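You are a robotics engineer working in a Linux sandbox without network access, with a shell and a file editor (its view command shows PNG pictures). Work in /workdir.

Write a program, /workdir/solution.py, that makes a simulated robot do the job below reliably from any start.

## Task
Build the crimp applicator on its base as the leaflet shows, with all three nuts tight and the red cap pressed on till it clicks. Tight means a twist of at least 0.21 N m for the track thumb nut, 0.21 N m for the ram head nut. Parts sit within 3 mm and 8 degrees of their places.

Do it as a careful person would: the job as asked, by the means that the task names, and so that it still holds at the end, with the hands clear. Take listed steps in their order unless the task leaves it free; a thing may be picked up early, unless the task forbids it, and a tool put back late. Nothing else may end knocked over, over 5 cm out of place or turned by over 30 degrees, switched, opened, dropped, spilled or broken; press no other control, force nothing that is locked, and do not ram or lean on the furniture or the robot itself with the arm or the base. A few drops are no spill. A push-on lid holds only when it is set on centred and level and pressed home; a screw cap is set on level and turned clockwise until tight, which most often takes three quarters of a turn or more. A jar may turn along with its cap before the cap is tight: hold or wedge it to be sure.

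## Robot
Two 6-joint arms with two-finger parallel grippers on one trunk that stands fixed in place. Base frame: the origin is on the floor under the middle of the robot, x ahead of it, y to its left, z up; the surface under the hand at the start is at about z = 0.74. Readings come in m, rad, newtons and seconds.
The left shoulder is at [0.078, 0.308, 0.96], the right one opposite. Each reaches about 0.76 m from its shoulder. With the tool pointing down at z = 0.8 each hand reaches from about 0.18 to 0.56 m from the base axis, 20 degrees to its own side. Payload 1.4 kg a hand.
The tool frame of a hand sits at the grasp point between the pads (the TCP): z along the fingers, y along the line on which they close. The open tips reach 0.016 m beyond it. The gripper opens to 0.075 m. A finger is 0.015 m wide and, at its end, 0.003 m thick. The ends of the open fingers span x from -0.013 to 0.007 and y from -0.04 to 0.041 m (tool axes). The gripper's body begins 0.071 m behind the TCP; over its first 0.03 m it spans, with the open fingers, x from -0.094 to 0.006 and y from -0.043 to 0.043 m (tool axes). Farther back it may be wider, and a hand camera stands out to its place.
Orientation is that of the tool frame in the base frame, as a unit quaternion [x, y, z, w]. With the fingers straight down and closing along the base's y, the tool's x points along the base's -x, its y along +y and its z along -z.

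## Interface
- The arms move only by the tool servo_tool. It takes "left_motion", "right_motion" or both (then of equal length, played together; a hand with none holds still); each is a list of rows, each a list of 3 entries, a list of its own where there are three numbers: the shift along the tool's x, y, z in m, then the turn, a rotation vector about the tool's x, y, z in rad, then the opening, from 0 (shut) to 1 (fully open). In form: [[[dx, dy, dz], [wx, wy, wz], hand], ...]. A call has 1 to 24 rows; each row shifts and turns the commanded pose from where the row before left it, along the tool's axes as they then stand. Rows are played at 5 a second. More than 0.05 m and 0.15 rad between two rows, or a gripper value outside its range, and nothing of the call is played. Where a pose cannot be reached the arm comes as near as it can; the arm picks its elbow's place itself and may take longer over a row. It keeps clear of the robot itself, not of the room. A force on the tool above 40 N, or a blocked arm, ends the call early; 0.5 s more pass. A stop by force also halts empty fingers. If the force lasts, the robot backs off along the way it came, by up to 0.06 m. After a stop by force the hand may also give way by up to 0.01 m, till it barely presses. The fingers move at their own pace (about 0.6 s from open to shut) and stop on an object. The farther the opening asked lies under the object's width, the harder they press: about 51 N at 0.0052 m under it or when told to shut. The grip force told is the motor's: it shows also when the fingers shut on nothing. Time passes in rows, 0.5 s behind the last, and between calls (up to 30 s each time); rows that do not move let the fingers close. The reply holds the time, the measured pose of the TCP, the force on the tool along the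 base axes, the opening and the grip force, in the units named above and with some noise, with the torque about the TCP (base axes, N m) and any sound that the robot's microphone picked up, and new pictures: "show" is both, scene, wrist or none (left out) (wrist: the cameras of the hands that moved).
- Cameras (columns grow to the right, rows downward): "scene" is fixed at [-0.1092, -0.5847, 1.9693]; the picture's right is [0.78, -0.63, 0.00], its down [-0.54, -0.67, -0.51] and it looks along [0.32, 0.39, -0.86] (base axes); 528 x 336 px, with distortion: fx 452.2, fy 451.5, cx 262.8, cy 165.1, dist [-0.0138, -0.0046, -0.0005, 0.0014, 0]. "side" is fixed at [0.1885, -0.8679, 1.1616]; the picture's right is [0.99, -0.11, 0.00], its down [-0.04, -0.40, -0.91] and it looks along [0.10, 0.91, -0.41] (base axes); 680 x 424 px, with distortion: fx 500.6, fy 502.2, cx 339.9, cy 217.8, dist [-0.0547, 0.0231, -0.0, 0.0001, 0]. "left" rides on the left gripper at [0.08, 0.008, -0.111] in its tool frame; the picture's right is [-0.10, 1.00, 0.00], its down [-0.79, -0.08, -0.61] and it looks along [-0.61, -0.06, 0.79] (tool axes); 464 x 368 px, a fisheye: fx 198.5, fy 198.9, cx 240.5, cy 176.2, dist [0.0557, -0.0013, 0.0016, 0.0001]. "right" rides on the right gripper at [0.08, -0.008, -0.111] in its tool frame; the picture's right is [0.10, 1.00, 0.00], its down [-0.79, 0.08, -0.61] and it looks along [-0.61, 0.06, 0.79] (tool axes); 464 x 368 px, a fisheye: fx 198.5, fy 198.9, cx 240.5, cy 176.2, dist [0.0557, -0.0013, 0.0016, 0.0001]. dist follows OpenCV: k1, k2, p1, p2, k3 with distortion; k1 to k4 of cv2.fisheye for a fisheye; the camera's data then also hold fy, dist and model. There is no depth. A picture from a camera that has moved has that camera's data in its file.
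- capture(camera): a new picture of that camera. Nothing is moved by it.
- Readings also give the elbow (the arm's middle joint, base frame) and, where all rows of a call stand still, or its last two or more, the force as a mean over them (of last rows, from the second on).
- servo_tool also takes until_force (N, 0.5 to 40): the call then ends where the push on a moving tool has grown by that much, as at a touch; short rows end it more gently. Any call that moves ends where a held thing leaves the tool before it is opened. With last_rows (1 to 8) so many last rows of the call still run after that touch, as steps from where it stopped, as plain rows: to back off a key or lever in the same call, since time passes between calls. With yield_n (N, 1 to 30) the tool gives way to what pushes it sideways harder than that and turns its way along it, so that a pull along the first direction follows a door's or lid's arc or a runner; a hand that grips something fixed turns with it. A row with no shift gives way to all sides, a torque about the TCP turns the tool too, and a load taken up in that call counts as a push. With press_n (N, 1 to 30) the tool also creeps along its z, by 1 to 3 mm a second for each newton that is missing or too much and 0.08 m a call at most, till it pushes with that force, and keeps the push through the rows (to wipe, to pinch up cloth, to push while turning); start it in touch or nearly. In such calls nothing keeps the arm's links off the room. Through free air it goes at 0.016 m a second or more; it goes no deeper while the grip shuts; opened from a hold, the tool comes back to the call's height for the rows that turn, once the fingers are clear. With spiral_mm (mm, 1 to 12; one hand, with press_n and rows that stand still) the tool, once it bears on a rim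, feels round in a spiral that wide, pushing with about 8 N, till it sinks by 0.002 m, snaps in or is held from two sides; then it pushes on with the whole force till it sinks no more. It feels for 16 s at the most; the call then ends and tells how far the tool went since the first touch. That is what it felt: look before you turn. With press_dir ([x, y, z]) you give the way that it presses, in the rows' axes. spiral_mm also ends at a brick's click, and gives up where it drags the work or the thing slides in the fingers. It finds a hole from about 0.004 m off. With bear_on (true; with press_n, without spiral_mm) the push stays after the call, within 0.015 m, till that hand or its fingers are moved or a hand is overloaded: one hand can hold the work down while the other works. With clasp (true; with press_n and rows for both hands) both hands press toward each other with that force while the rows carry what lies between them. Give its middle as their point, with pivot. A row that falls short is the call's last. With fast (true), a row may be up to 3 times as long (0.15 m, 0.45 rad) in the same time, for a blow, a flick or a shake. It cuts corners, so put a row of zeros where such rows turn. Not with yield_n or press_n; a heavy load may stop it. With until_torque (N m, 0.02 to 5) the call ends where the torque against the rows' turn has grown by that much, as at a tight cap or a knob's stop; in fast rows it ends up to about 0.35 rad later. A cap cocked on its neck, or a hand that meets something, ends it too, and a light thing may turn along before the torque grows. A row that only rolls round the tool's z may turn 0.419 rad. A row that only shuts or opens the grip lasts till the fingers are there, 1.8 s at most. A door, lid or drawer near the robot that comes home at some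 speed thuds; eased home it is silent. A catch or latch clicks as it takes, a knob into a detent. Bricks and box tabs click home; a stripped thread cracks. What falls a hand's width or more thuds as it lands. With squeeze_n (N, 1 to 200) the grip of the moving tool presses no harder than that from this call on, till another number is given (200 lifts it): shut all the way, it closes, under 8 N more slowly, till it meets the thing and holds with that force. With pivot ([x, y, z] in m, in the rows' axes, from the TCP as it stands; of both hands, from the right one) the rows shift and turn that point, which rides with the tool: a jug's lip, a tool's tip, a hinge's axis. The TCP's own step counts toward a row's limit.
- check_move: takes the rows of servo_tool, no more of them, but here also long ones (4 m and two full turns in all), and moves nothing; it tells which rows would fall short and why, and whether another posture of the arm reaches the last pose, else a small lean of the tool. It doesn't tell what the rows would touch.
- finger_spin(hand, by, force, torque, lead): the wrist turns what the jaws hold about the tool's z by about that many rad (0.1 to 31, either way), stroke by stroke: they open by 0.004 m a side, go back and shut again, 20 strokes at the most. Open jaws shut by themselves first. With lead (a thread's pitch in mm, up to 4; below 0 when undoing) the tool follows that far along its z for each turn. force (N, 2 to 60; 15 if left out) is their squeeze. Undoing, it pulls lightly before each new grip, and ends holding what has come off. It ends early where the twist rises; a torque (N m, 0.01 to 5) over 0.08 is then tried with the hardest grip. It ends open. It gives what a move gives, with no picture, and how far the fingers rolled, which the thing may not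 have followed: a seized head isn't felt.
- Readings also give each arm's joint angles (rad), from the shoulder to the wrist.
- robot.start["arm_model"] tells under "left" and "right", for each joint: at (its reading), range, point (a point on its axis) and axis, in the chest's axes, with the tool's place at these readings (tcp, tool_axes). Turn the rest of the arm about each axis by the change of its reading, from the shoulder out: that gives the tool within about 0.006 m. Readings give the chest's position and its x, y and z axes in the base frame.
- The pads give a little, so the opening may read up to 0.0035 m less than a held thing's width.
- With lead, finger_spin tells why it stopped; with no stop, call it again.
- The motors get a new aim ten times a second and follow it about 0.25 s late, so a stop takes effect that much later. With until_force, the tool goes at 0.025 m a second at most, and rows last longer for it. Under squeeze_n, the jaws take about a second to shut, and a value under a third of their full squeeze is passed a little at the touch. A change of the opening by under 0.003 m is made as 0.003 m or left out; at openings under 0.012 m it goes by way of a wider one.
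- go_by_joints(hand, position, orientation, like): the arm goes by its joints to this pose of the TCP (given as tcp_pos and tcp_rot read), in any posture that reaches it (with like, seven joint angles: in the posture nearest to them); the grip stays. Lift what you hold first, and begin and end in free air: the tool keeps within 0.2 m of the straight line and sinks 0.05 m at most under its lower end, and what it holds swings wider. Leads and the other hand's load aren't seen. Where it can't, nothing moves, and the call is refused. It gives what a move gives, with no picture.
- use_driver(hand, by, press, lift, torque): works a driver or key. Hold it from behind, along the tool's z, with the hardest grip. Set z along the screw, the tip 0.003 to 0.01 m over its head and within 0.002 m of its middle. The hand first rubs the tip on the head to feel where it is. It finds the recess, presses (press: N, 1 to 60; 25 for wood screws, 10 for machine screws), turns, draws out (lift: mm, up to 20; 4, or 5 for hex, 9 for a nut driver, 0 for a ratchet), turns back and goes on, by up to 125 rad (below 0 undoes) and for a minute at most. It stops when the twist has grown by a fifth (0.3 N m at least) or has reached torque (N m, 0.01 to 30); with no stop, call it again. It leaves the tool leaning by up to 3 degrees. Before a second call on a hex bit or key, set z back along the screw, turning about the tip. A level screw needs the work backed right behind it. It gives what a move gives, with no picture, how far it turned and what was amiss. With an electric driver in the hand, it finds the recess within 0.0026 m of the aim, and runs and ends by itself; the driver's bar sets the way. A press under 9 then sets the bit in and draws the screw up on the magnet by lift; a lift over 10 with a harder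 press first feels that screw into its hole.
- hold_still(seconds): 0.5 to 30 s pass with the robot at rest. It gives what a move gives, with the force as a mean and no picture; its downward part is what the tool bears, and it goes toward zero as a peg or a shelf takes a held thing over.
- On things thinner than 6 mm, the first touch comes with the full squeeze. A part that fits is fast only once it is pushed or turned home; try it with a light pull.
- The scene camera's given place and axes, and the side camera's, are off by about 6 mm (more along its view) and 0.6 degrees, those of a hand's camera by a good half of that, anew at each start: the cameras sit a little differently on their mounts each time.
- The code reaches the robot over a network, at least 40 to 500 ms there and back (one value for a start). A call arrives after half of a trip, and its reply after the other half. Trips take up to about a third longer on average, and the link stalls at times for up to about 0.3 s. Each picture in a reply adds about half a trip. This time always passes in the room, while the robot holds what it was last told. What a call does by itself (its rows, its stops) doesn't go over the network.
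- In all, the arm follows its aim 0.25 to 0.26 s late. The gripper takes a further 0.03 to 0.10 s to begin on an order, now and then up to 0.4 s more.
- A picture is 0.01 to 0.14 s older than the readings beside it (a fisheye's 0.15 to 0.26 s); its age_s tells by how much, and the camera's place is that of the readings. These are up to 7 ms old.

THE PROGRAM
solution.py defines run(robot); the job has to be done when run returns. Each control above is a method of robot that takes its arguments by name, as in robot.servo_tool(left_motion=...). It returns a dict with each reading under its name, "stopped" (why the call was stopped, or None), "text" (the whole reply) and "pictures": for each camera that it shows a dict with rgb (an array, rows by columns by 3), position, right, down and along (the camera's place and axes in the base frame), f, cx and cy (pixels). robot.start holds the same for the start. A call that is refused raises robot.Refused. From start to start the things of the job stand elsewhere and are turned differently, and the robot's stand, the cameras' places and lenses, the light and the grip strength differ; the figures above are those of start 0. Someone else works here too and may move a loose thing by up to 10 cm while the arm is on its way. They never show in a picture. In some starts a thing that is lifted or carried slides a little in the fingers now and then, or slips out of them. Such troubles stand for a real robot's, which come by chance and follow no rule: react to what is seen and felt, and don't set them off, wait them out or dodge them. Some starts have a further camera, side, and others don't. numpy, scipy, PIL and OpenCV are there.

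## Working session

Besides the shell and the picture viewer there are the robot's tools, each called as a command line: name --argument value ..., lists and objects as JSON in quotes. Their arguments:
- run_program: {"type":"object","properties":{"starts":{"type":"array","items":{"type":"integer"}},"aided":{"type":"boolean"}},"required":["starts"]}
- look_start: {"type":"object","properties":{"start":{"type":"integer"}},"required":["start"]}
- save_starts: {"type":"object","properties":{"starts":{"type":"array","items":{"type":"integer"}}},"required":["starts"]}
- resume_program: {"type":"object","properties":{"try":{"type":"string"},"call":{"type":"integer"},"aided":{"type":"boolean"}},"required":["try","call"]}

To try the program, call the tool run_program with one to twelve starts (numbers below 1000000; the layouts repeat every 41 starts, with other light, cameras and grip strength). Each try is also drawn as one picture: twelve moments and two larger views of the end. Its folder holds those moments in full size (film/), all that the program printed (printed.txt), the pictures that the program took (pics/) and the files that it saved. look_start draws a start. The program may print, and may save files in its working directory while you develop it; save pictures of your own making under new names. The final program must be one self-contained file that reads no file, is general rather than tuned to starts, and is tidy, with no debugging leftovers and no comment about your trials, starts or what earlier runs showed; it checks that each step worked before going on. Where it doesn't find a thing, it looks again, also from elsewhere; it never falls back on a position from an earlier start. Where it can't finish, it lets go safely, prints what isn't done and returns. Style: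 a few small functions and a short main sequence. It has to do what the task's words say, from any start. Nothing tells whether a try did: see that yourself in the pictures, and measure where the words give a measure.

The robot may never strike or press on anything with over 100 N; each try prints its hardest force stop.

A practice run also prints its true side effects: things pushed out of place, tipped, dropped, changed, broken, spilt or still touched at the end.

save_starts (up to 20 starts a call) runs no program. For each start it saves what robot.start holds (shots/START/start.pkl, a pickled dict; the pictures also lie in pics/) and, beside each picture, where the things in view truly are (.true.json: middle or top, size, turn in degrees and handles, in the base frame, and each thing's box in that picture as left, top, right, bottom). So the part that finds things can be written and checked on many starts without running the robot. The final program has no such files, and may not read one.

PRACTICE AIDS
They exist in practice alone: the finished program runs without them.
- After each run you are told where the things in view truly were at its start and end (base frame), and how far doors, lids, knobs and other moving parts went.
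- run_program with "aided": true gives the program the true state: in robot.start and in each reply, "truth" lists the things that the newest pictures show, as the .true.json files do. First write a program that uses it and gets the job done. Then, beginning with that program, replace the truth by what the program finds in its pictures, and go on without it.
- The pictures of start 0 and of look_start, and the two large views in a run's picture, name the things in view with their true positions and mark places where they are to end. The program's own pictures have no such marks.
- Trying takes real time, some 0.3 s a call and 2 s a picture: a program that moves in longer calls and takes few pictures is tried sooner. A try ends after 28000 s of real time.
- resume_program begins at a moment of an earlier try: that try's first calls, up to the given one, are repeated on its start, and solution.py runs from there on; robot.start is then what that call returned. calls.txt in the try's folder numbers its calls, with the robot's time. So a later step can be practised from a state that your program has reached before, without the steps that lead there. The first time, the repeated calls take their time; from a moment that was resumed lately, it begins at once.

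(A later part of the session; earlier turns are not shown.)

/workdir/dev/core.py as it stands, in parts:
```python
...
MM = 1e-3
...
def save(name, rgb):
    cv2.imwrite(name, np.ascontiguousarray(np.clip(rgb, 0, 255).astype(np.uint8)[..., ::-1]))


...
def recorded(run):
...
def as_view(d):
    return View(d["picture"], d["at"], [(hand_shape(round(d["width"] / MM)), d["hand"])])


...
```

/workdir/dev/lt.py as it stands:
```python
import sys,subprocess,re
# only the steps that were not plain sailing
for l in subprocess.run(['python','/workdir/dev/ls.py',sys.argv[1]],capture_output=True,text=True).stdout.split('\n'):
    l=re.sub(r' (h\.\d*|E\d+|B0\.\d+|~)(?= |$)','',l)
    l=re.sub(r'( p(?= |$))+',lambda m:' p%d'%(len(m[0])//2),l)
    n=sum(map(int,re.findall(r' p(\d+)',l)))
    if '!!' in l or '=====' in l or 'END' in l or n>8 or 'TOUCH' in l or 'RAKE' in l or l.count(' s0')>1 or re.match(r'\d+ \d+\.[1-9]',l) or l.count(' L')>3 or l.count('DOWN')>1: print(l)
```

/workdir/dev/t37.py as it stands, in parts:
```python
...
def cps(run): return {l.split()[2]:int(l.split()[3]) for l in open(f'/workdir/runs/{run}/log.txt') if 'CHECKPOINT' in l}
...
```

run_program --starts '[103,86,143,144,132,96,124,127,102,133]' --aided true

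```text
start 103: the program ran to its end; ended at 1867 s after 823 calls; force stops 0; side effects: none; picture: runs/055_start103/film.png
truly, at the start (base frame, m): applicator base middle [0.535, -0.03, 0.778], turned -90.0 degrees; track spacer middle [0.408, 0.206, 0.756], turned 179.0 degrees; drag washer middle [0.506, 0.254, 0.752], turned -176.0 degrees; track spacer middle [0.418, 0.171, 0.756], turned -74.0 degrees; drag washer middle [0.487, 0.116, 0.75], turned 176.0 degrees; feed track middle [0.39, 0.305, 0.753], turned -90.0 degrees; strip guide middle [0.46, 0.305, 0.752], turned -90.0 degrees; pivot bush middle [0.577, 0.21, 0.754], turned -90.0 degrees; feed lever middle [0.59, 0.272, 0.753], turned -131.0 degrees; applicator ram middle [0.536, -0.225, 0.8], turned -90.0 degrees; wire anvil middle [0.442, -0.236, 0.761], turned 74.0 degrees; wire crimper middle [0.577, -0.315, 0.779], turned -90.0 degrees; insulation anvil middle [0.337, -0.343, 0.753], turned -46.0 degrees; insulation crimper middle [0.577, -0.385, 0.779], turned -90.0 degrees; wire dial middle [0.358, -0.23, 0.753], turned -13.0 degrees; insulation dial middle [0.452, -0.191, 0.753], turned -157.0 degrees
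truly, at the end (base frame, m): applicator base middle [0.535, -0.03, 0.778], turned -90.0 degrees; track spacer middle [0.52, -0.01, 0.766], turned 103.0 degrees; drag washer middle [0.52, 0.05, 0.794], turned 176.0 degrees; track spacer middle [0.52, 0.049, 0.766], turned -35.0 degrees; drag washer middle [0.52, -0.011, 0.794], turned -50.0 degrees; feed track middle [0.52, 0.008, 0.779], turned -90.0 degrees; strip guide middle [0.52, 0.019, 0.786], turned -90.0 degrees; pivot bush middle [0.571, 0.04, 0.764], turned -70.0 degrees; feed lever middle [0.571, 0.013, 0.775], turned -90.0 degrees; applicator ram middle [0.54, -0.079, 0.824], turned -92.0 degrees; wire anvil middle [0.532, -0.08, 0.773], turned 90.0 degrees; wire crimper middle [0.532, -0.079, 0.827], turned -92.0 degrees; insulation anvil middle [0.51, -0.08, 0.773], turned 90.0 degrees; insulation crimper middle [0.51, -0.079, 0.827], turned -92.0 degrees; wire dial middle [0.567, -0.079, 0.847], turned -100.0 degrees; insulation dial middle [0.567, -0.079, 0.857], turned -13.0 degrees
feed track: the left arm can't go straight there
drag washer: the drag washer has moved
done

start 86: the program ran to its end; ended at 1765 s after 780 calls; force stops 1, the hardest at 40 N; side effects: none; picture: runs/055_start86/film.png
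truly, at the start (base frame, m): applicator base middle [0.432, 0.125, 0.778], turned -91.0 degrees; track spacer middle [0.289, 0.376, 0.756], turned -154.0 degrees; drag washer middle [0.345, 0.36, 0.752], turned -90.0 degrees; track spacer middle [0.269, 0.327, 0.756], turned -12.0 degrees; drag washer middle [0.323, 0.265, 0.749], turned -67.0 degrees; feed track middle [0.255, 0.456, 0.753], turned 175.0 degrees; strip guide middle [0.36, 0.455, 0.752], turned -90.0 degrees; pivot bush middle [0.477, 0.36, 0.754], turned -90.0 degrees; feed lever middle [0.455, 0.509, 0.753], turned 44.0 degrees; applicator ram middle [0.436, -0.075, 0.8], turned -90.0 degrees; wire anvil middle [0.359, 0.0, 0.749], turned 92.0 degrees; wire crimper middle [0.477, -0.165, 0.779], turned -90.0 degrees; insulation anvil middle [0.265, -0.178, 0.761], turned 60.0 degrees; insulation crimper middle [0.477, -0.235, 0.779], turned -90.0 degrees; wire dial middle [0.264, -0.073, 0.753], turned -17.0 degrees; insulation dial middle [0.316, -0.135, 0.753], turned 56.0 degrees
truly, at the end (base frame, m): applicator base middle [0.432, 0.125, 0.778], turned -91.0 degrees; track spacer middle [0.419, 0.206, 0.766], turned -103.0 degrees; drag washer middle [0.418, 0.206, 0.794], turned -13.0 degrees; track spacer middle [0.417, 0.146, 0.766], turned -21.0 degrees; drag washer middle [0.417, 0.145, 0.794], turned -71.0 degrees; feed track middle [0.417, 0.165, 0.779], turned -91.0 degrees; strip guide middle [0.418, 0.176, 0.786], turned -91.0 degrees; pivot bush middle [0.469, 0.195, 0.764], turned -120.0 degrees; feed lever middle [0.468, 0.168, 0.775], turned -92.0 degrees; applicator ram middle [0.436, 0.075, 0.824], turned -92.0 degrees; wire anvil middle [0.428, 0.076, 0.773], turned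 -91.0 degrees; wire crimper middle [0.428, 0.075, 0.827], turned -91.0 degrees; insulation anvil middle [0.406, 0.075, 0.773], turned 90.0 degrees; insulation crimper middle [0.406, 0.076, 0.827], turned -92.0 degrees; wire dial middle [0.462, 0.074, 0.847], turned 103.0 degrees; insulation dial middle [0.463, 0.074, 0.857], turned -121.0 degrees
strip guide: the left arm was stopped
insulation crimper: the right arm was stopped
done

start 143: the program ran to its end; ended at 1801 s after 783 calls; force stops 1, the hardest at 40 N; side effects: none; picture: runs/055_start143/film.png
truly, at the start (base frame, m): applicator base middle [0.485, -0.03, 0.778], turned -90.0 degrees; track spacer middle [0.291, 0.197, 0.752], turned 132.0 degrees; drag washer middle [0.395, 0.21, 0.752], turned -90.0 degrees; track spacer middle [0.507, 0.145, 0.756], turned -36.0 degrees; drag washer middle [0.52, 0.267, 0.752], turned 7.0 degrees; feed track middle [0.34, 0.305, 0.753], turned -90.0 degrees; strip guide middle [0.41, 0.305, 0.752], turned -90.0 degrees; pivot bush middle [0.527, 0.21, 0.754], turned -90.0 degrees; feed lever middle [0.447, 0.389, 0.749], turned -180.0 degrees; applicator ram middle [0.405, -0.219, 0.761], turned 155.0 degrees; wire anvil middle [0.416, -0.303, 0.761], turned 10.0 degrees; wire crimper middle [0.527, -0.315, 0.779], turned -90.0 degrees; insulation anvil middle [0.366, -0.458, 0.753], turned 145.0 degrees; insulation crimper middle [0.527, -0.385, 0.779], turned -90.0 degrees; wire dial middle [0.295, -0.31, 0.752], turned 77.0 degrees; insulation dial middle [0.356, -0.278, 0.753], turned -163.0 degrees
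truly, at the end (base frame, m): applicator base middle [0.485, -0.03, 0.778], turned -90.0 degrees; track spacer middle [0.47, -0.011, 0.766], turned 81.0 degrees; drag washer middle [0.47, 0.05, 0.794], turned 60.0 degrees; track spacer middle [0.469, 0.05, 0.766], turned 130.0 degrees; drag washer middle [0.47, -0.01, 0.794], turned -34.0 degrees; feed track middle [0.47, 0.01, 0.779], turned -90.0 degrees; strip guide middle [0.47, 0.021, 0.786], turned 90.0 degrees; pivot bush middle [0.521, 0.04, 0.764], turned 58.0 degrees; feed lever middle [0.521, 0.013, 0.775], turned -90.0 degrees; applicator ram middle [0.49, -0.08, 0.824], turned -90.0 degrees; wire anvil middle [0.482, -0.08, 0.773], turned 89.0 degrees; wire crimper middle [0.482, -0.08, 0.827], turned -90.0 degrees; insulation anvil middle [0.46, -0.08, 0.773], turned -90.0 degrees; insulation crimper middle [0.46, -0.08, 0.827], turned -90.0 degrees; wire dial middle [0.516, -0.079, 0.847], turned -179.0 degrees; insulation dial middle [0.516, -0.079, 0.857], turned -93.0 degrees
wire dial: the right arm was stopped
done

start 144: the program ran to its end; ended at 1610 s after 759 calls; force stops 0; side effects: none; picture: runs/055_start144/film.png
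truly, at the start (base frame, m): applicator base middle [0.535, -0.03, 0.778], turned -90.0 degrees; track spacer middle [0.408, 0.206, 0.756], turned 179.0 degrees; drag washer middle [0.506, 0.254, 0.752], turned -176.0 degrees; track spacer middle [0.418, 0.171, 0.756], turned -74.0 degrees; drag washer middle [0.487, 0.116, 0.75], turned 176.0 degrees; feed track middle [0.39, 0.305, 0.753], turned -90.0 degrees; strip guide middle [0.46, 0.305, 0.752], turned -90.0 degrees; pivot bush middle [0.577, 0.21, 0.754], turned -90.0 degrees; feed lever middle [0.59, 0.272, 0.753], turned -131.0 degrees; applicator ram middle [0.536, -0.225, 0.8], turned -90.0 degrees; wire anvil middle [0.442, -0.236, 0.761], turned 74.0 degrees; wire crimper middle [0.577, -0.315, 0.779], turned -90.0 degrees; insulation anvil middle [0.337, -0.343, 0.753], turned -46.0 degrees; insulation crimper middle [0.577, -0.385, 0.779], turned -90.0 degrees; wire dial middle [0.358, -0.23, 0.753], turned -13.0 degrees; insulation dial middle [0.452, -0.191, 0.753], turned -157.0 degrees
truly, at the end (base frame, m): applicator base middle [0.535, -0.03, 0.778], turned -90.0 degrees; track spacer middle [0.519, 0.05, 0.766], turned -142.0 degrees; drag washer middle [0.52, 0.049, 0.794], turned -175.0 degrees; track spacer middle [0.52, -0.01, 0.766], turned -102.0 degrees; drag washer middle [0.52, -0.011, 0.794], turned -152.0 degrees; feed track middle [0.519, 0.009, 0.779], turned -90.0 degrees; strip guide middle [0.52, 0.019, 0.786], turned -90.0 degrees; pivot bush middle [0.571, 0.04, 0.764], turned -71.0 degrees; feed lever middle [0.571, 0.013, 0.775], turned -89.0 degrees; applicator ram middle [0.539, -0.08, 0.824], turned -90.0 degrees; wire anvil middle [0.532, -0.08, 0.773],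 turned 90.0 degrees; wire crimper middle [0.531, -0.08, 0.827], turned -90.0 degrees; insulation anvil middle [0.51, -0.08, 0.773], turned 90.0 degrees; insulation crimper middle [0.509, -0.08, 0.826], turned -89.0 degrees; wire dial middle [0.566, -0.079, 0.847], turned 35.0 degrees; insulation dial middle [0.566, -0.079, 0.857], turned -8.0 degrees
done

start 132: the program ran to its end; ended at 1825 s after 844 calls; force stops 0; side effects: none; picture: runs/055_start132/film.png
truly, at the start (base frame, m): applicator base middle [0.585, -0.03, 0.778], turned -90.0 degrees; track spacer middle [0.418, 0.208, 0.756], turned -42.0 degrees; drag washer middle [0.495, 0.21, 0.752], turned -90.0 degrees; track spacer middle [0.496, 0.122, 0.756], turned 75.0 degrees; drag washer middle [0.394, 0.169, 0.749], turned -161.0 degrees; feed track middle [0.413, 0.281, 0.753], turned -156.0 degrees; strip guide middle [0.51, 0.305, 0.752], turned -90.0 degrees; pivot bush middle [0.627, 0.21, 0.754], turned -90.0 degrees; feed lever middle [0.39, 0.378, 0.749], turned -88.0 degrees; applicator ram middle [0.586, -0.225, 0.8], turned -90.0 degrees; wire anvil middle [0.498, -0.195, 0.761], turned -145.0 degrees; wire crimper middle [0.627, -0.315, 0.779], turned -90.0 degrees; insulation anvil middle [0.53, -0.349, 0.761], turned 42.0 degrees; insulation crimper middle [0.627, -0.385, 0.779], turned -90.0 degrees; wire dial middle [0.498, -0.245, 0.753], turned 67.0 degrees; insulation dial middle [0.396, -0.258, 0.752], turned 134.0 degrees
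truly, at the end (base frame, m): applicator base middle [0.585, -0.03, 0.778], turned -90.0 degrees; track spacer middle [0.57, 0.05, 0.766], turned -115.0 degrees; drag washer middle [0.57, 0.05, 0.794], turned -160.0 degrees; track spacer middle [0.57, -0.01, 0.766], turned 62.0 degrees; drag washer middle [0.57, -0.01, 0.794], turned 90.0 degrees; feed track middle [0.57, 0.009, 0.779], turned -90.0 degrees; strip guide middle [0.571, 0.02, 0.786], turned -90.0 degrees; pivot bush middle [0.622, 0.04, 0.764], turned -112.0 degrees; feed lever middle [0.621, 0.013, 0.775], turned -90.0 degrees; applicator ram middle [0.59, -0.079, 0.824], turned -92.0 degrees; wire anvil middle [0.582, -0.08, 0.773], turned -89.0 degrees; wire crimper middle [0.582, -0.079, 0.827], turned -92.0 degrees; insulation anvil middle [0.56, -0.08, 0.773], turned -90.0 degrees; insulation crimper middle [0.56, -0.078, 0.827], turned -92.0 degrees; wire dial middle [0.616, -0.08, 0.847], turned 11.0 degrees; insulation dial middle [0.616, -0.08, 0.857], turned -150.0 degrees
insulation anvil: the insulation anvil is not where it was
done

start 96: the program crashed; ended at 23 s after 10 calls; force stops 0; side effects: none; picture: runs/055_start96/film.png
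truly, at the start (base frame, m): applicator base middle [0.485, 0.02, 0.778], turned -90.0 degrees; track spacer middle [0.304, 0.264, 0.756], turned -154.0 degrees; drag washer middle [0.395, 0.26, 0.752], turned -90.0 degrees; track spacer middle [0.379, 0.181, 0.756], turned 143.0 degrees; drag washer middle [0.383, 0.224, 0.752], turned -169.0 degrees; feed track middle [0.34, 0.355, 0.753], turned -90.0 degrees; strip guide middle [0.41, 0.355, 0.752], turned -90.0 degrees; pivot bush middle [0.527, 0.26, 0.754], turned -90.0 degrees; feed lever middle [0.47, 0.356, 0.753], turned -90.0 degrees; applicator ram middle [0.486, -0.175, 0.8], turned -90.0 degrees; wire anvil middle [0.459, -0.138, 0.761], turned 174.0 degrees; wire crimper middle [0.527, -0.265, 0.779], turned -90.0 degrees; insulation anvil middle [0.281, -0.354, 0.753], turned -176.0 degrees; insulation crimper middle [0.527, -0.335, 0.779], turned -90.0 degrees; wire dial middle [0.294, -0.157, 0.751], turned -57.0 degrees; insulation dial middle [0.373, -0.222, 0.753], turned 47.0 degrees
truly, at the end (base frame, m): applicator base middle [0.485, 0.02, 0.778], turned -90.0 degrees; track spacer middle [0.304, 0.264, 0.756], turned -154.0 degrees; drag washer middle [0.395, 0.26, 0.752], turned -90.0 degrees; track spacer middle [0.379, 0.181, 0.756], turned 143.0 degrees; drag washer middle [0.383, 0.224, 0.752], turned -169.0 degrees; feed track middle [0.34, 0.355, 0.753], turned -90.0 degrees; strip guide middle [0.41, 0.355, 0.752], turned -90.0 degrees; pivot bush middle [0.527, 0.26, 0.754], turned -90.0 degrees; feed lever middle [0.47, 0.356, 0.753], turned -90.0 degrees; applicator ram middle [0.486, -0.175, 0.8], turned -90.0 degrees; wire anvil middle [0.459, -0.138, 0.761], turned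 174.0 degrees; wire crimper middle [0.527, -0.265, 0.779], turned -90.0 degrees; insulation anvil middle [0.281, -0.354, 0.753], turned -176.0 degrees; insulation crimper middle [0.527, -0.335, 0.779], turned -90.0 degrees; wire dial middle [0.294, -0.157, 0.751], turned -57.0 degrees; insulation dial middle [0.373, -0.222, 0.753], turned 47.0 degrees
Traceback (most recent call last):
  File "solution.py", line 2863, in run
    bench = Bench(arms, calibrate(arms))
                        ~~~~~~~~~^^^^^^
  File "solution.py", line 1223, in calibrate
    arm.travel(joints, things)
    ~~~~~~~~~~^^^^^^^^^^^^^^^^
  File "solution.py", line 1052, in travel
    raise Trouble(f"the {self.side} arm can't reach there")
<run_path>.Trouble: the left arm can't reach there

start 124: the program ran to its end; ended at 1705 s after 714 calls; force stops 0; side effects: none; picture: runs/055_start124/film.png
truly, at the start (base frame, m): applicator base middle [0.485, 0.07, 0.778], turned -90.0 degrees; track spacer middle [0.335, 0.31, 0.756], turned -90.0 degrees; drag washer middle [0.395, 0.31, 0.752], turned -90.0 degrees; track spacer middle [0.377, 0.21, 0.752], turned 23.0 degrees; drag washer middle [0.484, 0.23, 0.752], turned -103.0 degrees; feed track middle [0.34, 0.405, 0.753], turned -90.0 degrees; strip guide middle [0.41, 0.405, 0.752], turned -90.0 degrees; pivot bush middle [0.58, 0.18, 0.746], turned -12.0 degrees; feed lever middle [0.499, 0.382, 0.753], turned -5.0 degrees; applicator ram middle [0.308, -0.067, 0.758], turned -26.0 degrees; wire anvil middle [0.493, -0.191, 0.761], turned -22.0 degrees; wire crimper middle [0.527, -0.215, 0.779], turned -90.0 degrees; insulation anvil middle [0.281, -0.304, 0.753], turned -90.0 degrees; insulation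 crimper middle [0.527, -0.285, 0.779], turned -90.0 degrees; wire dial middle [0.337, -0.194, 0.753], turned 39.0 degrees; insulation dial middle [0.409, -0.175, 0.753], turned 119.0 degrees
truly, at the end (base frame, m): applicator base middle [0.485, 0.07, 0.778], turned -90.0 degrees; track spacer middle [0.47, 0.15, 0.766], turned -17.0 degrees; drag washer middle [0.47, 0.09, 0.794], turned 60.0 degrees; track spacer middle [0.47, 0.09, 0.766], turned 110.0 degrees; drag washer middle [0.47, 0.15, 0.794], turned -105.0 degrees; feed track middle [0.469, 0.11, 0.779], turned -90.0 degrees; strip guide middle [0.47, 0.12, 0.786], turned 89.0 degrees; pivot bush middle [0.52, 0.14, 0.764], turned -18.0 degrees; feed lever middle [0.52, 0.114, 0.775], turned -90.0 degrees; applicator ram middle [0.49, 0.02, 0.824], turned -90.0 degrees; wire anvil middle [0.482, 0.02, 0.773], turned -91.0 degrees; wire crimper middle [0.481, 0.021, 0.827], turned -90.0 degrees; insulation anvil middle [0.46, 0.02, 0.773], turned -90.0 degrees; insulation crimper middle [0.459, 0.021, 0.826], turned -90.0 degrees; wire dial middle [0.516, 0.021, 0.847], turned 105.0 degrees; insulation dial middle [0.516, 0.021, 0.857], turned -169.0 degrees
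done

start 127: the program ran to its end; ended at 1587 s after 720 calls; force stops 0; side effects: none; picture: runs/055_start127/film.png
truly, at the start (base frame, m): applicator base middle [0.432, 0.125, 0.778], turned -91.0 degrees; track spacer middle [0.289, 0.376, 0.756], turned -154.0 degrees; drag washer middle [0.345, 0.36, 0.752], turned -90.0 degrees; track spacer middle [0.269, 0.327, 0.756], turned -12.0 degrees; drag washer middle [0.323, 0.265, 0.749], turned -67.0 degrees; feed track middle [0.255, 0.456, 0.753], turned 175.0 degrees; strip guide middle [0.36, 0.455, 0.752], turned -90.0 degrees; pivot bush middle [0.477, 0.36, 0.754], turned -90.0 degrees; feed lever middle [0.455, 0.509, 0.753], turned 44.0 degrees; applicator ram middle [0.436, -0.075, 0.8], turned -90.0 degrees; wire anvil middle [0.359, 0.0, 0.749], turned 92.0 degrees; wire crimper middle [0.477, -0.165, 0.779], turned -90.0 degrees; insulation anvil middle [0.265, -0.178, 0.761], turned 60.0 degrees; insulation crimper middle [0.477, -0.235, 0.779], turned -90.0 degrees; wire dial middle [0.264, -0.073, 0.753], turned -17.0 degrees; insulation dial middle [0.316, -0.135, 0.753], turned 56.0 degrees
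truly, at the end (base frame, m): applicator base middle [0.432, 0.125, 0.778], turned -91.0 degrees; track spacer middle [0.417, 0.146, 0.766], turned -123.0 degrees; drag washer middle [0.418, 0.205, 0.794], turned -6.0 degrees; track spacer middle [0.418, 0.206, 0.766], turned 28.0 degrees; drag washer middle [0.417, 0.146, 0.794], turned -71.0 degrees; feed track middle [0.417, 0.165, 0.779], turned -91.0 degrees; strip guide middle [0.417, 0.175, 0.786], turned 89.0 degrees; pivot bush middle [0.469, 0.194, 0.764], turned -114.0 degrees; feed lever middle [0.468, 0.167, 0.775], turned -91.0 degrees; applicator ram middle [0.436, 0.076, 0.824], turned -92.0 degrees; wire anvil middle [0.428, 0.075, 0.773], turned -91.0 degrees; wire crimper middle [0.428, 0.076, 0.827], turned -92.0 degrees; insulation anvil middle [0.406, 0.075, 0.773], turned 89.0 degrees; insulation crimper middle [0.406, 0.077, 0.827], turned -92.0 degrees; wire dial middle [0.463, 0.074, 0.847], turned 91.0 degrees; insulation dial middle [0.463, 0.075, 0.857], turned -125.0 degrees
done

start 102: the program ran to its end; ended at 1586 s after 723 calls; force stops 0; side effects: none; picture: runs/055_start102/film.png
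truly, at the start (base frame, m): applicator base middle [0.485, -0.03, 0.778], turned -90.0 degrees; track spacer middle [0.291, 0.197, 0.752], turned 132.0 degrees; drag washer middle [0.395, 0.21, 0.752], turned -90.0 degrees; track spacer middle [0.507, 0.145, 0.756], turned -36.0 degrees; drag washer middle [0.52, 0.267, 0.752], turned 7.0 degrees; feed track middle [0.34, 0.305, 0.753], turned -90.0 degrees; strip guide middle [0.41, 0.305, 0.752], turned -90.0 degrees; pivot bush middle [0.527, 0.21, 0.754], turned -90.0 degrees; feed lever middle [0.447, 0.389, 0.749], turned -180.0 degrees; applicator ram middle [0.405, -0.219, 0.761], turned 155.0 degrees; wire anvil middle [0.416, -0.303, 0.761], turned 10.0 degrees; wire crimper middle [0.527, -0.315, 0.779], turned -90.0 degrees; insulation anvil middle [0.366, -0.458, 0.753], turned 145.0 degrees; insulation crimper middle [0.527, -0.385, 0.779], turned -90.0 degrees; wire dial middle [0.295, -0.31, 0.752], turned 77.0 degrees; insulation dial middle [0.356, -0.278, 0.753], turned -163.0 degrees
truly, at the end (base frame, m): applicator base middle [0.485, -0.03, 0.778], turned -90.0 degrees; drag washer middle [0.47, 0.05, 0.794], turned -84.0 degrees; track spacer middle [0.469, -0.01, 0.766], turned 123.0 degrees; drag washer middle [0.469, -0.01, 0.794], turned 152.0 degrees; feed track middle [0.47, 0.01, 0.779], turned -90.0 degrees; strip guide middle [0.47, 0.021, 0.786], turned 90.0 degrees; pivot bush middle [0.521, 0.041, 0.764], turned -135.0 degrees; feed lever middle [0.521, 0.013, 0.775], turned -90.0 degrees; applicator ram middle [0.49, -0.079, 0.824], turned -92.0 degrees; wire anvil middle [0.482, -0.08, 0.773], turned 90.0 degrees; wire crimper middle [0.482, -0.079, 0.827], turned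 -91.0 degrees; insulation anvil middle [0.46, -0.08, 0.773], turned -91.0 degrees; insulation crimper middle [0.46, -0.078, 0.827], turned -92.0 degrees; wire dial middle [0.517, -0.079, 0.847], turned -29.0 degrees; insulation dial middle [0.516, -0.08, 0.857], turned -92.0 degrees; finger guard middle [0.437, -0.08, 0.793], turned 90.0 degrees
done

start 133: the program ran to its end; ended at 3336 s after 1296 calls; force stops 0; side effects: none; picture: runs/055_start133/film.png
truly, at the start (base frame, m): applicator base middle [0.585, 0.07, 0.778], turned -90.0 degrees; track spacer middle [0.435, 0.31, 0.756], turned -90.0 degrees; drag washer middle [0.495, 0.31, 0.752], turned -90.0 degrees; track spacer middle [0.377, 0.442, 0.75], turned 96.0 degrees; drag washer middle [0.496, 0.216, 0.75], turned 10.0 degrees; feed track middle [0.421, 0.385, 0.753], turned -173.0 degrees; strip guide middle [0.51, 0.405, 0.752], turned -90.0 degrees; pivot bush middle [0.627, 0.31, 0.754], turned -90.0 degrees; feed lever middle [0.57, 0.406, 0.753], turned -90.0 degrees; applicator ram middle [0.586, -0.125, 0.8], turned -90.0 degrees; wire anvil middle [0.483, -0.135, 0.761], turned 150.0 degrees; wire crimper middle [0.627, -0.215, 0.779], turned -90.0 degrees; insulation anvil middle [0.381, -0.308, 0.753], turned -157.0 degrees; insulation crimper middle [0.627, -0.285, 0.779], turned -90.0 degrees; wire dial middle [0.412, -0.102, 0.753], turned 12.0 degrees; insulation dial middle [0.413, -0.191, 0.753], turned 101.0 degrees
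truly, at the end (base frame, m): applicator base middle [0.585, 0.07, 0.778], turned -90.0 degrees; track spacer middle [0.57, 0.15, 0.766], turned 84.0 degrees; drag washer middle [0.57, 0.149, 0.794], turned 91.0 degrees; track spacer middle [0.57, 0.09, 0.766], turned -172.0 degrees; drag washer middle [0.57, 0.09, 0.794], turned 72.0 degrees; feed track middle [0.569, 0.109, 0.779], turned -90.0 degrees; strip guide middle [0.57, 0.12, 0.786], turned 90.0 degrees; pivot bush middle [0.621, 0.14, 0.764], turned -121.0 degrees; feed lever middle [0.621, 0.112, 0.775], turned -90.0 degrees; applicator ram middle [0.59, 0.021, 0.824], turned -91.0 degrees; wire anvil middle [0.582, 0.02, 0.773], turned 90.0 degrees; wire crimper middle [0.581, 0.021, 0.827], turned -91.0 degrees; insulation anvil middle [0.56, 0.02, 0.773], turned -90.0 degrees; insulation crimper middle [0.559, 0.021, 0.827], turned -92.0 degrees; wire dial middle [0.616, 0.02, 0.847], turned 31.0 degrees; insulation dial middle [0.617, 0.021, 0.857], turned 157.0 degrees
red cap: the red cap is not where it was
red cap: the red cap is not where it was
red cap: the red cap is not where it was
red cap: the red cap is not where it was
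red cap: the red cap is not where it was
red cap: the red cap is not where it was
red cap: the red cap is not where it was
red cap: the red cap is not where it was
red cap: the red cap is not where it was
red cap: the red cap is not where it was
done
```

```bash
cd /workdir; python dev/lt.py 055 | cut -c1-200 | head -120
```

```text
===== 055_start102
382 4.0 track spacer: ex.44/.71 pl2.4[L] hv.66/.90 p15 L-1.9 s0.49/0.39
1261 END
===== 055_start103
325 3.0 feed lever: ex.76/.86 pl23.4[LR] pl14.1[LR] hv.68/.86 DOWN ex.70/.88 pl19.7[R] pl11.8[R] pl6.0[R] hv.72/.89 p2 d7.3 L8.9 L7.7 L6.1 L4.4 d14.2 s0.75/0.47
493 7.0 feed track: ex.40/.75 pl5.0[L] hv.47/.82 p1 !!the left arm can't go straight there
521 7.1 feed track: DOWN ex.44/.78 pl3.9[R] hv.5/.74 p1 L-2.8 s0.47/0.23
614 10.0 drag washer: ex.49/.86 !!the drag washer has moved
619 10.1 drag washer: ex.53/.84 pl7.7[L] hv.5/.84 p1 L-0.7 s0.60/0.33
1487 END
===== 055_start124
388 5.0 track spacer: ex.44/.71 pl1.8[L] hv.49/.70 p12 L4.2 L3.8 L3.5 d47.7 p5 L3.9 L3.6 L3.1 d48.3 s0.54/0.34
1081 18.0 guard: ex.74/.90 pl5.5[R] hv.55/.84 p4 L-0.4 s0.23/0.31 s0.51/0.36
1358 END
===== 055_start127
270 1.0 wire anvil: ex.52/.77 pl18.2[LLL] hv.54/.74 DOWN ex.49/.76 pl13.5[LL] hv.61/.61 DOWN ex.70/.84 pl5.7[L] hv.57/.74 p2 L-0.2 s0.39/0.26
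446 5.0 track spacer: ex.54/.77 pl1.1[L] hv.39/.74 p11 L-0.3 s0.49/0.27
1238 END
===== 055_start132
263 2.0 insulation anvil: ex.40/.41 !!the insulation anvil is not where it was
271 2.1 insulation anvil: ex.43/.58 pl4.6[R] hv.45/.63 p1 s0.54/0.71 s0.54/0.23
512 7.0 feed track: ex.35/.75 pl11.2[LL] hv.45/.85 DOWN ex.57/.85 pl5.2[L] hv.61/.92 p9 d1.0 p1 L-3.0 s0.66/0.46
1140 18.0 guard: ex.57/.81 pl5.9[R] hv.57/.85 p2 L0.8 s0.20/0.34 s0.60/0.43
1427 END
===== 055_start133
471 6.0 red cap: ex.78/.83 RAKE hv.84/.87 ex.04/.20 !!the red cap is not where it was
496 6.1 red cap: ex.80/.86 RAKE hv.78/.86 ex.32/.45 !!the red cap is not where it was
568 6.2 red cap: ex.78/.85 RAKE hv.8/.87 ex.16/.26 !!the red cap is not where it was
645 6.3 red cap: ex.79/.85 RAKE hv.81/.87 ex.06/.18 !!the red cap is not where it was
713 6.4 red cap: ex.80/.84 RAKE hv.84/.87 ex.11/.16 !!the red cap is not where it was
786 6.5 red cap: ex.79/.85 RAKE hv.8/.87 ex.11/.15 !!the red cap is not where it was
863 6.6 red cap: ex.78/.86 RAKE hv.82/.88 ex.08/.19 !!the red cap is not where it was
943 6.7 red cap: ex.77/.86 RAKE hv.8/.87 ex.21/.18 !!the red cap is not where it was
1020 6.8 red cap: ex.78/.85 RAKE hv.8/.88 ex.36/.43 RAKE hv.09/.16 ex.04/.15 !!the red cap is not where it was
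1113 6.9 red cap: ex.81/.85 RAKE hv.82/.87 ex.03/.15 !!the red cap is not where it was
1189 6.10 red cap: ex.80/.85 RAKE hv.81/.89 ex.79/.83 pl10.7[L] hv.66/.78 p1 P5 P8 snap'] P11 s0.45/0.34
2259 END
===== 055_start143
388 5.0 track spacer: ex.53/.72 pl2.7[L] hv.37/.54 p9 L-0.1 s0.45/0.38
981 15.0 insulation crimper: ex.57/.76 pl2.4[R] hv.47/.63 p4 L-1.1 s0.39/0.47 s0.48/0.29
1019 16.0 wire dial: ex.53/.81 pl2.5[R] hv.62/.81 <stopped in row 6 (right hand): the force on the too> !!the right arm was stopped
1037 16.1 wire dial: ex.50/.80 pl3.8[R] hv.59/.84 p1 L1.1 s0.51/0.25
1342 END
===== 055_start144
1265 END
===== 055_start86
257 1.0 wire anvil: ex.54/.78 pl18.2[LLL] hv.54/.80 DOWN ex.52/.75 pl13.5[LL] hv.65/.68 DOWN ex.64/.80 pl5.7[L] hv.65/.76 p1 s0.47/0.35
394 4.0 track spacer: ex.45/.71 pl1.1[L] hv.54/.76 p11 L35.1 L-0.7 s0.46/0.50
543 8.0 strip guide: ex.72/.92 pl5.1[L] hv.63/.76 p4 <stopped in row 3 (left hand): the force on the tool> !!the left arm was stopped
576 8.1 strip guide: p2 L0.9 s0.63/0.43
945 15.0 insulation crimper: ex.51/.65 pl3.7[R] hv.5/.60 <stopped in row 9 (right hand): the held thing left > !!the right arm was stopped
959 15.1 insulation crimper: ex.53/.72 pl4.3[R] hv.68/.73 p1 L-0.3 s0.50/0.44
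1123 19.0 head nut: ex.52/.68 pl2.3[L] hv.38/.55 p12 screwl,165,t8 S6.09/3 s0.44/0.27
1297 END
===== 055_start96
```

```bash
cd /workdir; cat src/k_dragging.py; awk '/STEP 6 red cap attempt 0/{p=1} /attempt 3/{p=0} p' runs/055_start133/log.txt | grep -v "board\|search\|choices" | cut -c1-170; awk '/STEP 6 red cap attempt 10/{p=1} /CHECKPOINT 6/{p=0} p' runs/055_start133/log.txt | grep -v "board\|search\|choices\|parts" | cut -c1-170 | head -14
```

```text
# ---------------------------------------------------------------- dragging a part to where a hand can take it

AWKWARD, DRAG_LIFT, DRAG_WIDTH, DRAG_FORCE = 10.0, 20 * MM, 3 * MM, 3.0


def better_places(bench, part, cost):
    """The level shifts of the part that leave it where it is easier to take than at that cost, the best first."""
    kind, things, start, found = part.kind, bench.things(part), raised(part.at, 3 * MM), []
    room = min(clearance(kind.shape, start[None], things)[0] - 1.5 * MM, 2 * MM)
    for way in np.vstack([length * ROUND[::2, :3, 0] for length in (0.03, 0.055)]):
        at, passed = levelled(bench, kind, pose(way) @ part.at), pose(np.linspace(0.3, 1, 4)[:, None] * way) @ start
        even = np.ptp(floor_heights(bench, carry(at, kind.shape.vertices))) == 0 and kind.centre(at)[2] < part.centre[2] + 2 * MM
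        if even and kind.centre(at)[0] > bench.first_base[0, 3] - 0.2 and clearance(kind.shape, passed, things).min() > room:
            found.append((Station(bench, kind, at, things, TAKING_SLACK, 30 * MM).best()[0], way))
    return [way for there, way in sorted(found, key=lambda each: each[0]) if there < 0.6 * min(cost, 2 * AWKWARD)]


def dragging_stroke(bench, part, way):
    """The arm and the two ends of the best stroke that shifts the part by the way with the fingertips on it, or None."""
    below = part.centre - 5 * MM * unit(way)
    share = ray_entries(below + 0.1 * UP, below[None] - 0.1 * UP, placed_planes([(part.shape, part.at)])).min()
    top = below + (0.1 - 0.2 * min(share, 0.5) + 1.5 * MM) * UP
    yaw, tilt, easing, roll = DEG * np.array(list(itertools.product(range(0, 360, 15), range(0, 57, 4), (0, 14), (-90, 0, 90)))).T
    path = np.array([pose(top + share * way) @ turn("z", yaw) @ turn("y", tilt - share * easing) @ FINGERS_DOWN
                     @ turn("z", roll) @ shift(-1.3 * MM, 0, -FINGER_TIP) for share in np.linspace(0, 1, 4)])
    costs = np.array([posture_costs(arm, path[0], DRAG_LIFT) + posture_costs(arm, path[-1], DRAG_LIFT) for arm in bench.arms])
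    some, things = np.flatnonzero(np.isfinite(costs).any(0)), bench.floor() + bench.things(part)
    for hands in path:
        some = some[clearance(hand_with_camera(round(DRAG_WIDTH / MM)), hands[some], things, 5 * MM) >= 5 * MM]
    if not len(some):
        return None
    side, best = divmod(costs[:, some].argmin(), len(some))
    return bench.arms[side], path[0, some[best]], path[-1, some[best]]


def drag(bench, part, arm, first, last):
    bench.call_on(arm)
    arm.travel(arm.joints_for(raised(first, DRAG_LIFT)), bench.obstacles(arm), DRAG_WIDTH)
    off = pose(part.kind.centre(seen_again(bench, part, arm.look()).at) - part.centre)
    for _ in range(2):
        arm.glide(raised(off @ first, 3 * MM), pace=5 * MM)
    path = arm.straight(off @ first, off @ last, 3 * MM)
    arm.bear(path[0], -DRAG_FORCE * UP)
    arm.follow(path, free=False, push=np.array([arm.strain(joints, -DRAG_FORCE * UP) for joints in path]))
    arm.glide(raised(arm.hand, DRAG_LIFT), free=False)


def make_way(bench, part):
    """Drags a part that lies out of reach or hemmed in to a better place. Tells whether it did."""
    cost = first_station(bench, part, bench.things(part))[1].best()[0]
    if cost < AWKWARD or bench.at_home(part.kind, part.at) or bench.steps_under(part.kind, part.at):
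        return False
    for way in better_places(bench, part, cost):
        if stroke := dragging_stroke(bench, part, way):
            note("rake", stroke[0].side, way / MM, "tilt", np.arccos([-stroke[1][2, 2], -stroke[2][2, 2]]) / DEG)
            drag(bench, part, *stroke)
            part.at = levelled(bench, part.kind, pose(way) @ part.at)
            return True
    return False
 471 STEP 6 red cap attempt 0
 477   examined red cap 0.78 like 0.83 114 moved 1.7 True 
 478 rake left [-47.63  27.5    0.  ] tilt [48. 34.]
 483   hover 0.84 like 0.87 56 [-1.51 -0.24 -0.41  0.03  0.01 -0.  ]
 496   examined red cap 0.04 like 0.20 111 moved 13.3 True 
 496 TROUBLE the red cap is not where it was 
 496 STEP 6 red cap attempt 1
 542 parts red cap 0.90 [152,67] t10 | feed track 0.86 [-165,315] t0 | strip guide 0.96 [-76,337] t0 | drag washer 1.14 [-91,241] t0 | drag washer 0.86 [-89,147] t24 | th
 552   examined red cap 0.80 like 0.86 112 moved 0.4 True 
 553 rake left [-27.5   47.63   0.  ] tilt [48. 48.]
 556   hover 0.78 like 0.86 56 [-1.54 -0.25 -0.43  0.03 -0.01 -0.  ]
 568   examined red cap 0.32 like 0.45 108 moved 38.4 True 
 568 TROUBLE the red cap is not where it was 
 568 STEP 6 red cap attempt 2
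 616 parts red cap 0.95 [151,68] t3 | feed track 0.86 [-165,315] t0 | strip guide 0.92 [-76,337] t0 | drag washer 1.14 [-91,241] t0 | drag washer 0.84 [-90,148] t26 | thu
 628   examined red cap 0.78 like 0.85 112 moved 0.1 True 
 629 rake left [-47.63  27.5    0.  ] tilt [48. 34.]
 632   hover 0.8 like 0.87 56 [-2.12 -0.3  -0.63  0.    0.03  0.  ]
 645   examined red cap 0.16 like 0.26 123 moved 19.9 False 
 645 TROUBLE the red cap is not where it was 
1189 STEP 6 red cap attempt 10
1249   examined red cap 0.80 like 0.85 113 moved 0.8 True 
1250 rake left [-47.63  27.5    0.  ] tilt [44. 30.]
1254   hover 0.81 like 0.89 56 [-2.04 -0.21 -0.68  0.    0.01 -0.  ]
1263   examined red cap 0.79 like 0.83 111 moved 13.8 True 
1263 plan red cap share 0.0 lean 0 10.7 [('left', 0, 3, -45.0, 0, [0.62, 0.14, 0.78], [0.0, 0.0, 1.0])]
1266   hover 0.66 like 0.78 54 [-0.39 -0.17  0.03 -0.03 -0.02 -0.  ]
1267    reach [ 0.94  1.26 -0.14 -0.02  0.09  0.1 ] [-3.1  1.2  0.7]
1267   shut [ 0.87  1.19 -0.35  0.05  0.08  0.09] width 16.8 of 18.0
1268   held 0.55 like 0.70 36 [-0.14 -0.03 -0.11 -0.02 -0.69  0.02]
1269   lifted [-0.9   1.15 32.73  0.09  0.04  0.12] [ 0.4 -0.7 -0.5] w 16.8
1271   base 0.44 609 [-1.09 -0.28 -0.01 -0.09 -0.02 -0.17]
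1271   held 0.5 like 0.59 36 [ 0.05 -0.08 -0.03  0.09  0.3  -0.09]
1273   base 0.43 536 [-1.05  0.49 -0.63 -0.19 -0.07  0.02]
```

```bash
cd /workdir; for r in 055_start86 055_start143; do grep -B11 -A3 "passed its limit" runs/$r/log.txt | cut -c1-170; echo; done
```

```text
 555    reach [-0.12  1.1   0.21  0.08  0.11  0.17] [0.  0.5 0.6]
 556   shut [-0.15  1.24  0.57 -0.05  0.01 -0.02] width 23.4 of 24.0
 557   held 0.59 like 0.79 94 [-0.36 -0.13 -0.38 -0.02  0.33 -0.04]
 558   lifted [-0.07 -0.63 34.6   0.18  0.1  -0.07] [ 0.3  1.  -2.2] w 23.4
 562   base 0.47 178 [-0.86  0.22  0.    0.03  0.04 -0.25]
 562   held 0.51 like 0.68 92 [-0.06  0.13  0.76 -0.06 -1.01  0.02]
 562   TRUE error [ 0.44 -0.08  0.05]
 564   peck aim [-0.    0.   -0.21] got [-0.93 -2.08 -0.4 ] h 0.3 F [-1.1 -0.2  4.9]
 566   peck aim [ 0.13 -0.04 -0.01] got [-2.38 -0.29  0.14] h 0.4 F [0.5 0.5 6.2]
 568   peck aim [ 0.13 -0.04 -0.01] got [ 0.17 -1.52 -0.05] h 0.1 F [-1.2 -0.2  5.5]
 570   peck aim [ 0.06  0.33 -0.04] got [-1.77 -0.39 -0.26] h -10.5 F [ 0.1 -0.9  0.9]
 573 stopped: stopped in row 3 (left hand): the force on the tool passed its limit at 40 N (the readings are from after the stop); the commanded pose is now the measured 
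 576 TROUBLE the left arm was stopped 
 576 STEP 8 strip guide attempt 1
 580   base 0.61 262 [ 0.13  0.32  0.57 -0.38  0.15  0.08]

1015   seat 88 [-0.03  0.1   0.98  0.76  0.05  0.27] like 0.68 [0.39 0.47 0.35 0.39 0.45 0.46 0.41 0.29 0.32 0.31 0.29 0.27 0.31 0.27 0.24 0.2  0.22 0.23 0.21]
1019   base first 0.31 0.26 0.32
1019   base 0.32 57 [-0.28 -1.58  0.22 -0.14 -0.21  0.11]
1019   ram 0.4 127 [-0.12 -0.01  0.17  0.68 -0.1  -0.57]
1019   seat 48 [ 0.04 -0.05  0.27  0.08  0.2  -0.38] like 0.79 [0.48 0.29 0.24 0.22 0.22 0.21 0.14 0.13 0.12 0.1  0.06 0.05 0.01 0.01 0.01 0.01 0.01 0.01 0.01]
1019 CHECKPOINT 15 594
1019 STEP 16 wire dial attempt 0
1025   choices 12 [(1.48, 0.53, 0.81, 'f', 18), (1.41, 0.54, 0.81, 'f', 18), (1.4, 0.54, 0.81, 'f', 18), (0.94, 0.31, 0.55, 'f', 27)]
1025   examined wire dial 0.53 like 0.81 240 moved 2.6 False TRUTH d [-0.3 -0.8  1.9] tilt 19/18
1031 plan wire dial share 0.0 lean 0 2.5 [('right', 0, 1, -15.0, 0, [0.52, -0.08, 0.84], [0.0, 0.0, 1.0])]
1035   hover 0.62 like 0.81 121 [ 1.09 -1.04  0.45 -0.13 -1.88 -0.01]
1036 stopped: stopped in row 6 (right hand): the force on the tool passed its limit at 40 N (the readings are from after the stop); the commanded pose is now the measured
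1037 TROUBLE the right arm was stopped 
1037 STEP 16 wire dial attempt 1
1045 search 0.5046996270762178 0.5891819294977925 453 [ 0.49 -0.03  0.74]
```

```bash
cd /workdir; grep " parts " runs/055_start133/log.txt | head -3 | grep -o "red cap [^|]*"; grep -c "rake" runs/0[45]*/log.txt | grep -v ":0"; grep -h -A3 " rake " runs/04[4-9]*/log.txt runs/05[0-2]*/log.txt | grep "rake\|examined" | cut -c1-120 | head -50; cd dev; cat > t87.py <<'EOF'
from t37 import *
run='055_start133'
print(cps(run))
R=[d for d in recorded(run) if d['call']>cps(run)['5']]
tgt=np.array([0.737,0.137,0.747]); ims=[]
for d in R:
    if d['width']<0.006:
        v=as_view(d); h=d['hand']; print(d['call'], (h[:3,3]/MM).round(), 'z',h[:3,2].round(2),'y',h[:3,1].round(2))
        ims.append(np.clip(v.image,0,255).astype(np.uint8))
save('/workdir/v/a.png',np.hstack([ims[0],ims[1],ims[-1]]))
EOF
OMP_NUM_THREADS=1 python t87.py
```

```text
red cap 0.91 [153,67] t0 
red cap 0.90 [152,67] t10 
red cap 0.95 [151,68] t3 
runs/044_start51/log.txt:2
runs/045_start33/log.txt:2
runs/046_start15/log.txt:1
runs/046_start40/log.txt:5
runs/047_start27/log.txt:1
runs/048_start112/log.txt:2
runs/048_start34/log.txt:1
runs/048_start81/log.txt:1
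runs/049_start41/log.txt:1
runs/055_start133/log.txt:12
 390 rake left [-27.5   47.63   0.  ] tilt [48. 34.]
 408   examined red cap 0.05 like 0.08 112 moved 6.4 True 
 468 rake left [-47.63  27.5    0.  ] tilt [44. 30.]
 484   examined red cap 0.76 like 0.85 111 moved 11.6 True 
 584 rake right [-27.5  -47.63   0.  ] tilt [8. 8.]
 601   examined insulation anvil 0.42 like 0.41 94 moved 22.9 True TRUTH d [118.9 -69.6  -9. ] tilt 0/90
 602 rake right [-47.63 -27.5    0.  ] tilt [8. 8.]
 618   examined insulation anvil 0.10 like 0.14 148 moved 22.2 False TRUTH d [  86.6 -102.1   -1.7] tilt 0/8
 710 rake left [-47.63  27.5    0.  ] tilt [44. 30.]
 737   examined pivot bush 0.71 like 0.86 171 moved 13.1 True TRUTH d [ 3.5 17.1 -0.5] tilt 0/0
 744 rake left [-15.    25.98   0.  ] tilt [44. 44.]
 766   examined pivot bush 0.65 like 0.80 168 moved 26.7 True TRUTH d [  7.3 -18.   -0.4] tilt 0/0
 916 rake left [-25.98  15.     0.  ] tilt [48. 34.]
 937   examined pivot bush 0.64 like 0.82 171 moved 14.2 True TRUTH d [  6.4 -17.9  -0.4] tilt 0/0
1053 rake left [15.   25.98  0.  ] tilt [32. 32.]
1071   examined pivot bush 0.48 like 0.71 154 moved 24.1 True TRUTH d [  5.9 -17.7   0.3] tilt 90/90
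1072 rake left [ 0. 30.  0.] tilt [36. 36.]
1091   examined pivot bush 0.43 like 0.66 154 moved 13.6 True TRUTH d [  6.9 -19.2   0.3] tilt 90/90
1233 rake left [-47.63  27.5    0.  ] tilt [36. 22.]
1254   examined pivot bush 0.40 like 0.71 155 moved 27.8 True TRUTH d [  6.4 -14.    0.3] tilt 90/90
 231 rake right [ -0. -55.   0.] tilt [8. 8.]
 245   examined wire anvil 0.50 like 0.76 131 moved 5.2 True TRUTH d [9.2 3.6 0.2] tilt 90/90
 664 rake left [-47.63  27.5    0.  ] tilt [40. 26.]
 679   examined red cap 0.64 like 0.81 112 moved 12.6 True 
 680 rake left [-25.98  15.     0.  ] tilt [28. 28.]
 694   examined red cap 0.63 like 0.81 111 moved 13.1 True 
 432 rake left [-47.63  27.5    0.  ] tilt [40. 26.]
 444   examined red cap 0.70 like 0.86 111 moved 10.5 True 
 211 rake left [-27.5   47.63   0.  ] tilt [48. 34.]
 227   examined pivot bush 0.61 like 0.86 172 moved 18.5 True TRUTH d [ 4.5 -4.3 -0.4] tilt 0/0
 249 rake right [ 0. 55.  0.] tilt [12.  2.]
 265   examined wire anvil 0.23 like 0.26 120 moved 14.0 False TRUTH d [-14.3  42.8  -8.5] tilt 90/97
{'start': 50, '0': 107, '1': 133, '2': 155, '3': 208, '4': 229, '5': 268, '6': 821, '7': 845, '8': 868, '9': 894, '10': 915, '11': 985, '12': 1060, '13': 1083, '14': 1106, '15': 1128, '16': 1152, '17': 1175, '18': 1201, '19': 1294}
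276 [734. 135. 792.] z [ 0.73 -0.19 -0.65] y [-0.63  0.17 -0.76]
326 [730. 133. 787.] z [ 0.72 -0.19 -0.67] y [-0.64  0.17 -0.75]
376 [733. 136. 785.] z [ 0.72 -0.19 -0.67] y [-0.65  0.17 -0.74]
426 [730. 137. 785.] z [ 0.72 -0.2  -0.67] y [-0.65  0.17 -0.74]
477 [728. 135. 789.] z [ 0.72 -0.19 -0.67] y [-0.64  0.17 -0.75]
527 [730. 135. 783.] z [ 0.72 -0.19 -0.67] y [-0.65  0.17 -0.74]
578 [726. 135. 784.] z [ 0.71 -0.2  -0.68] y [-0.65  0.17 -0.74]
628 [726. 135. 783.] z [ 0.71 -0.19 -0.68] y [-0.66  0.17 -0.74]
679 [728. 135. 787.] z [ 0.72 -0.19 -0.67] y [-0.65  0.17 -0.74]
691 [717. 145. 793.] z [ 0.65 -0.01 -0.76] y [-0.76  0.   -0.65]
741 [730. 137. 787.] z [ 0.72 -0.19 -0.67] y [-0.64  0.17 -0.75]
792 [732. 135. 788.] z [ 0.7  -0.   -0.72] y [-0.72 -0.   -0.7 ]
1190 [ 499. -301.  823.] z [-0.    0.61 -0.79] y [-1. -0. -0.]
1193 [518. -12. 933.] z [ 0.02  0.58 -0.82] y [-1.    0.   -0.02]
1195 [536.  -4. 871.] z [ 0.02  0.61 -0.79] y [-1.    0.01 -0.02]
```

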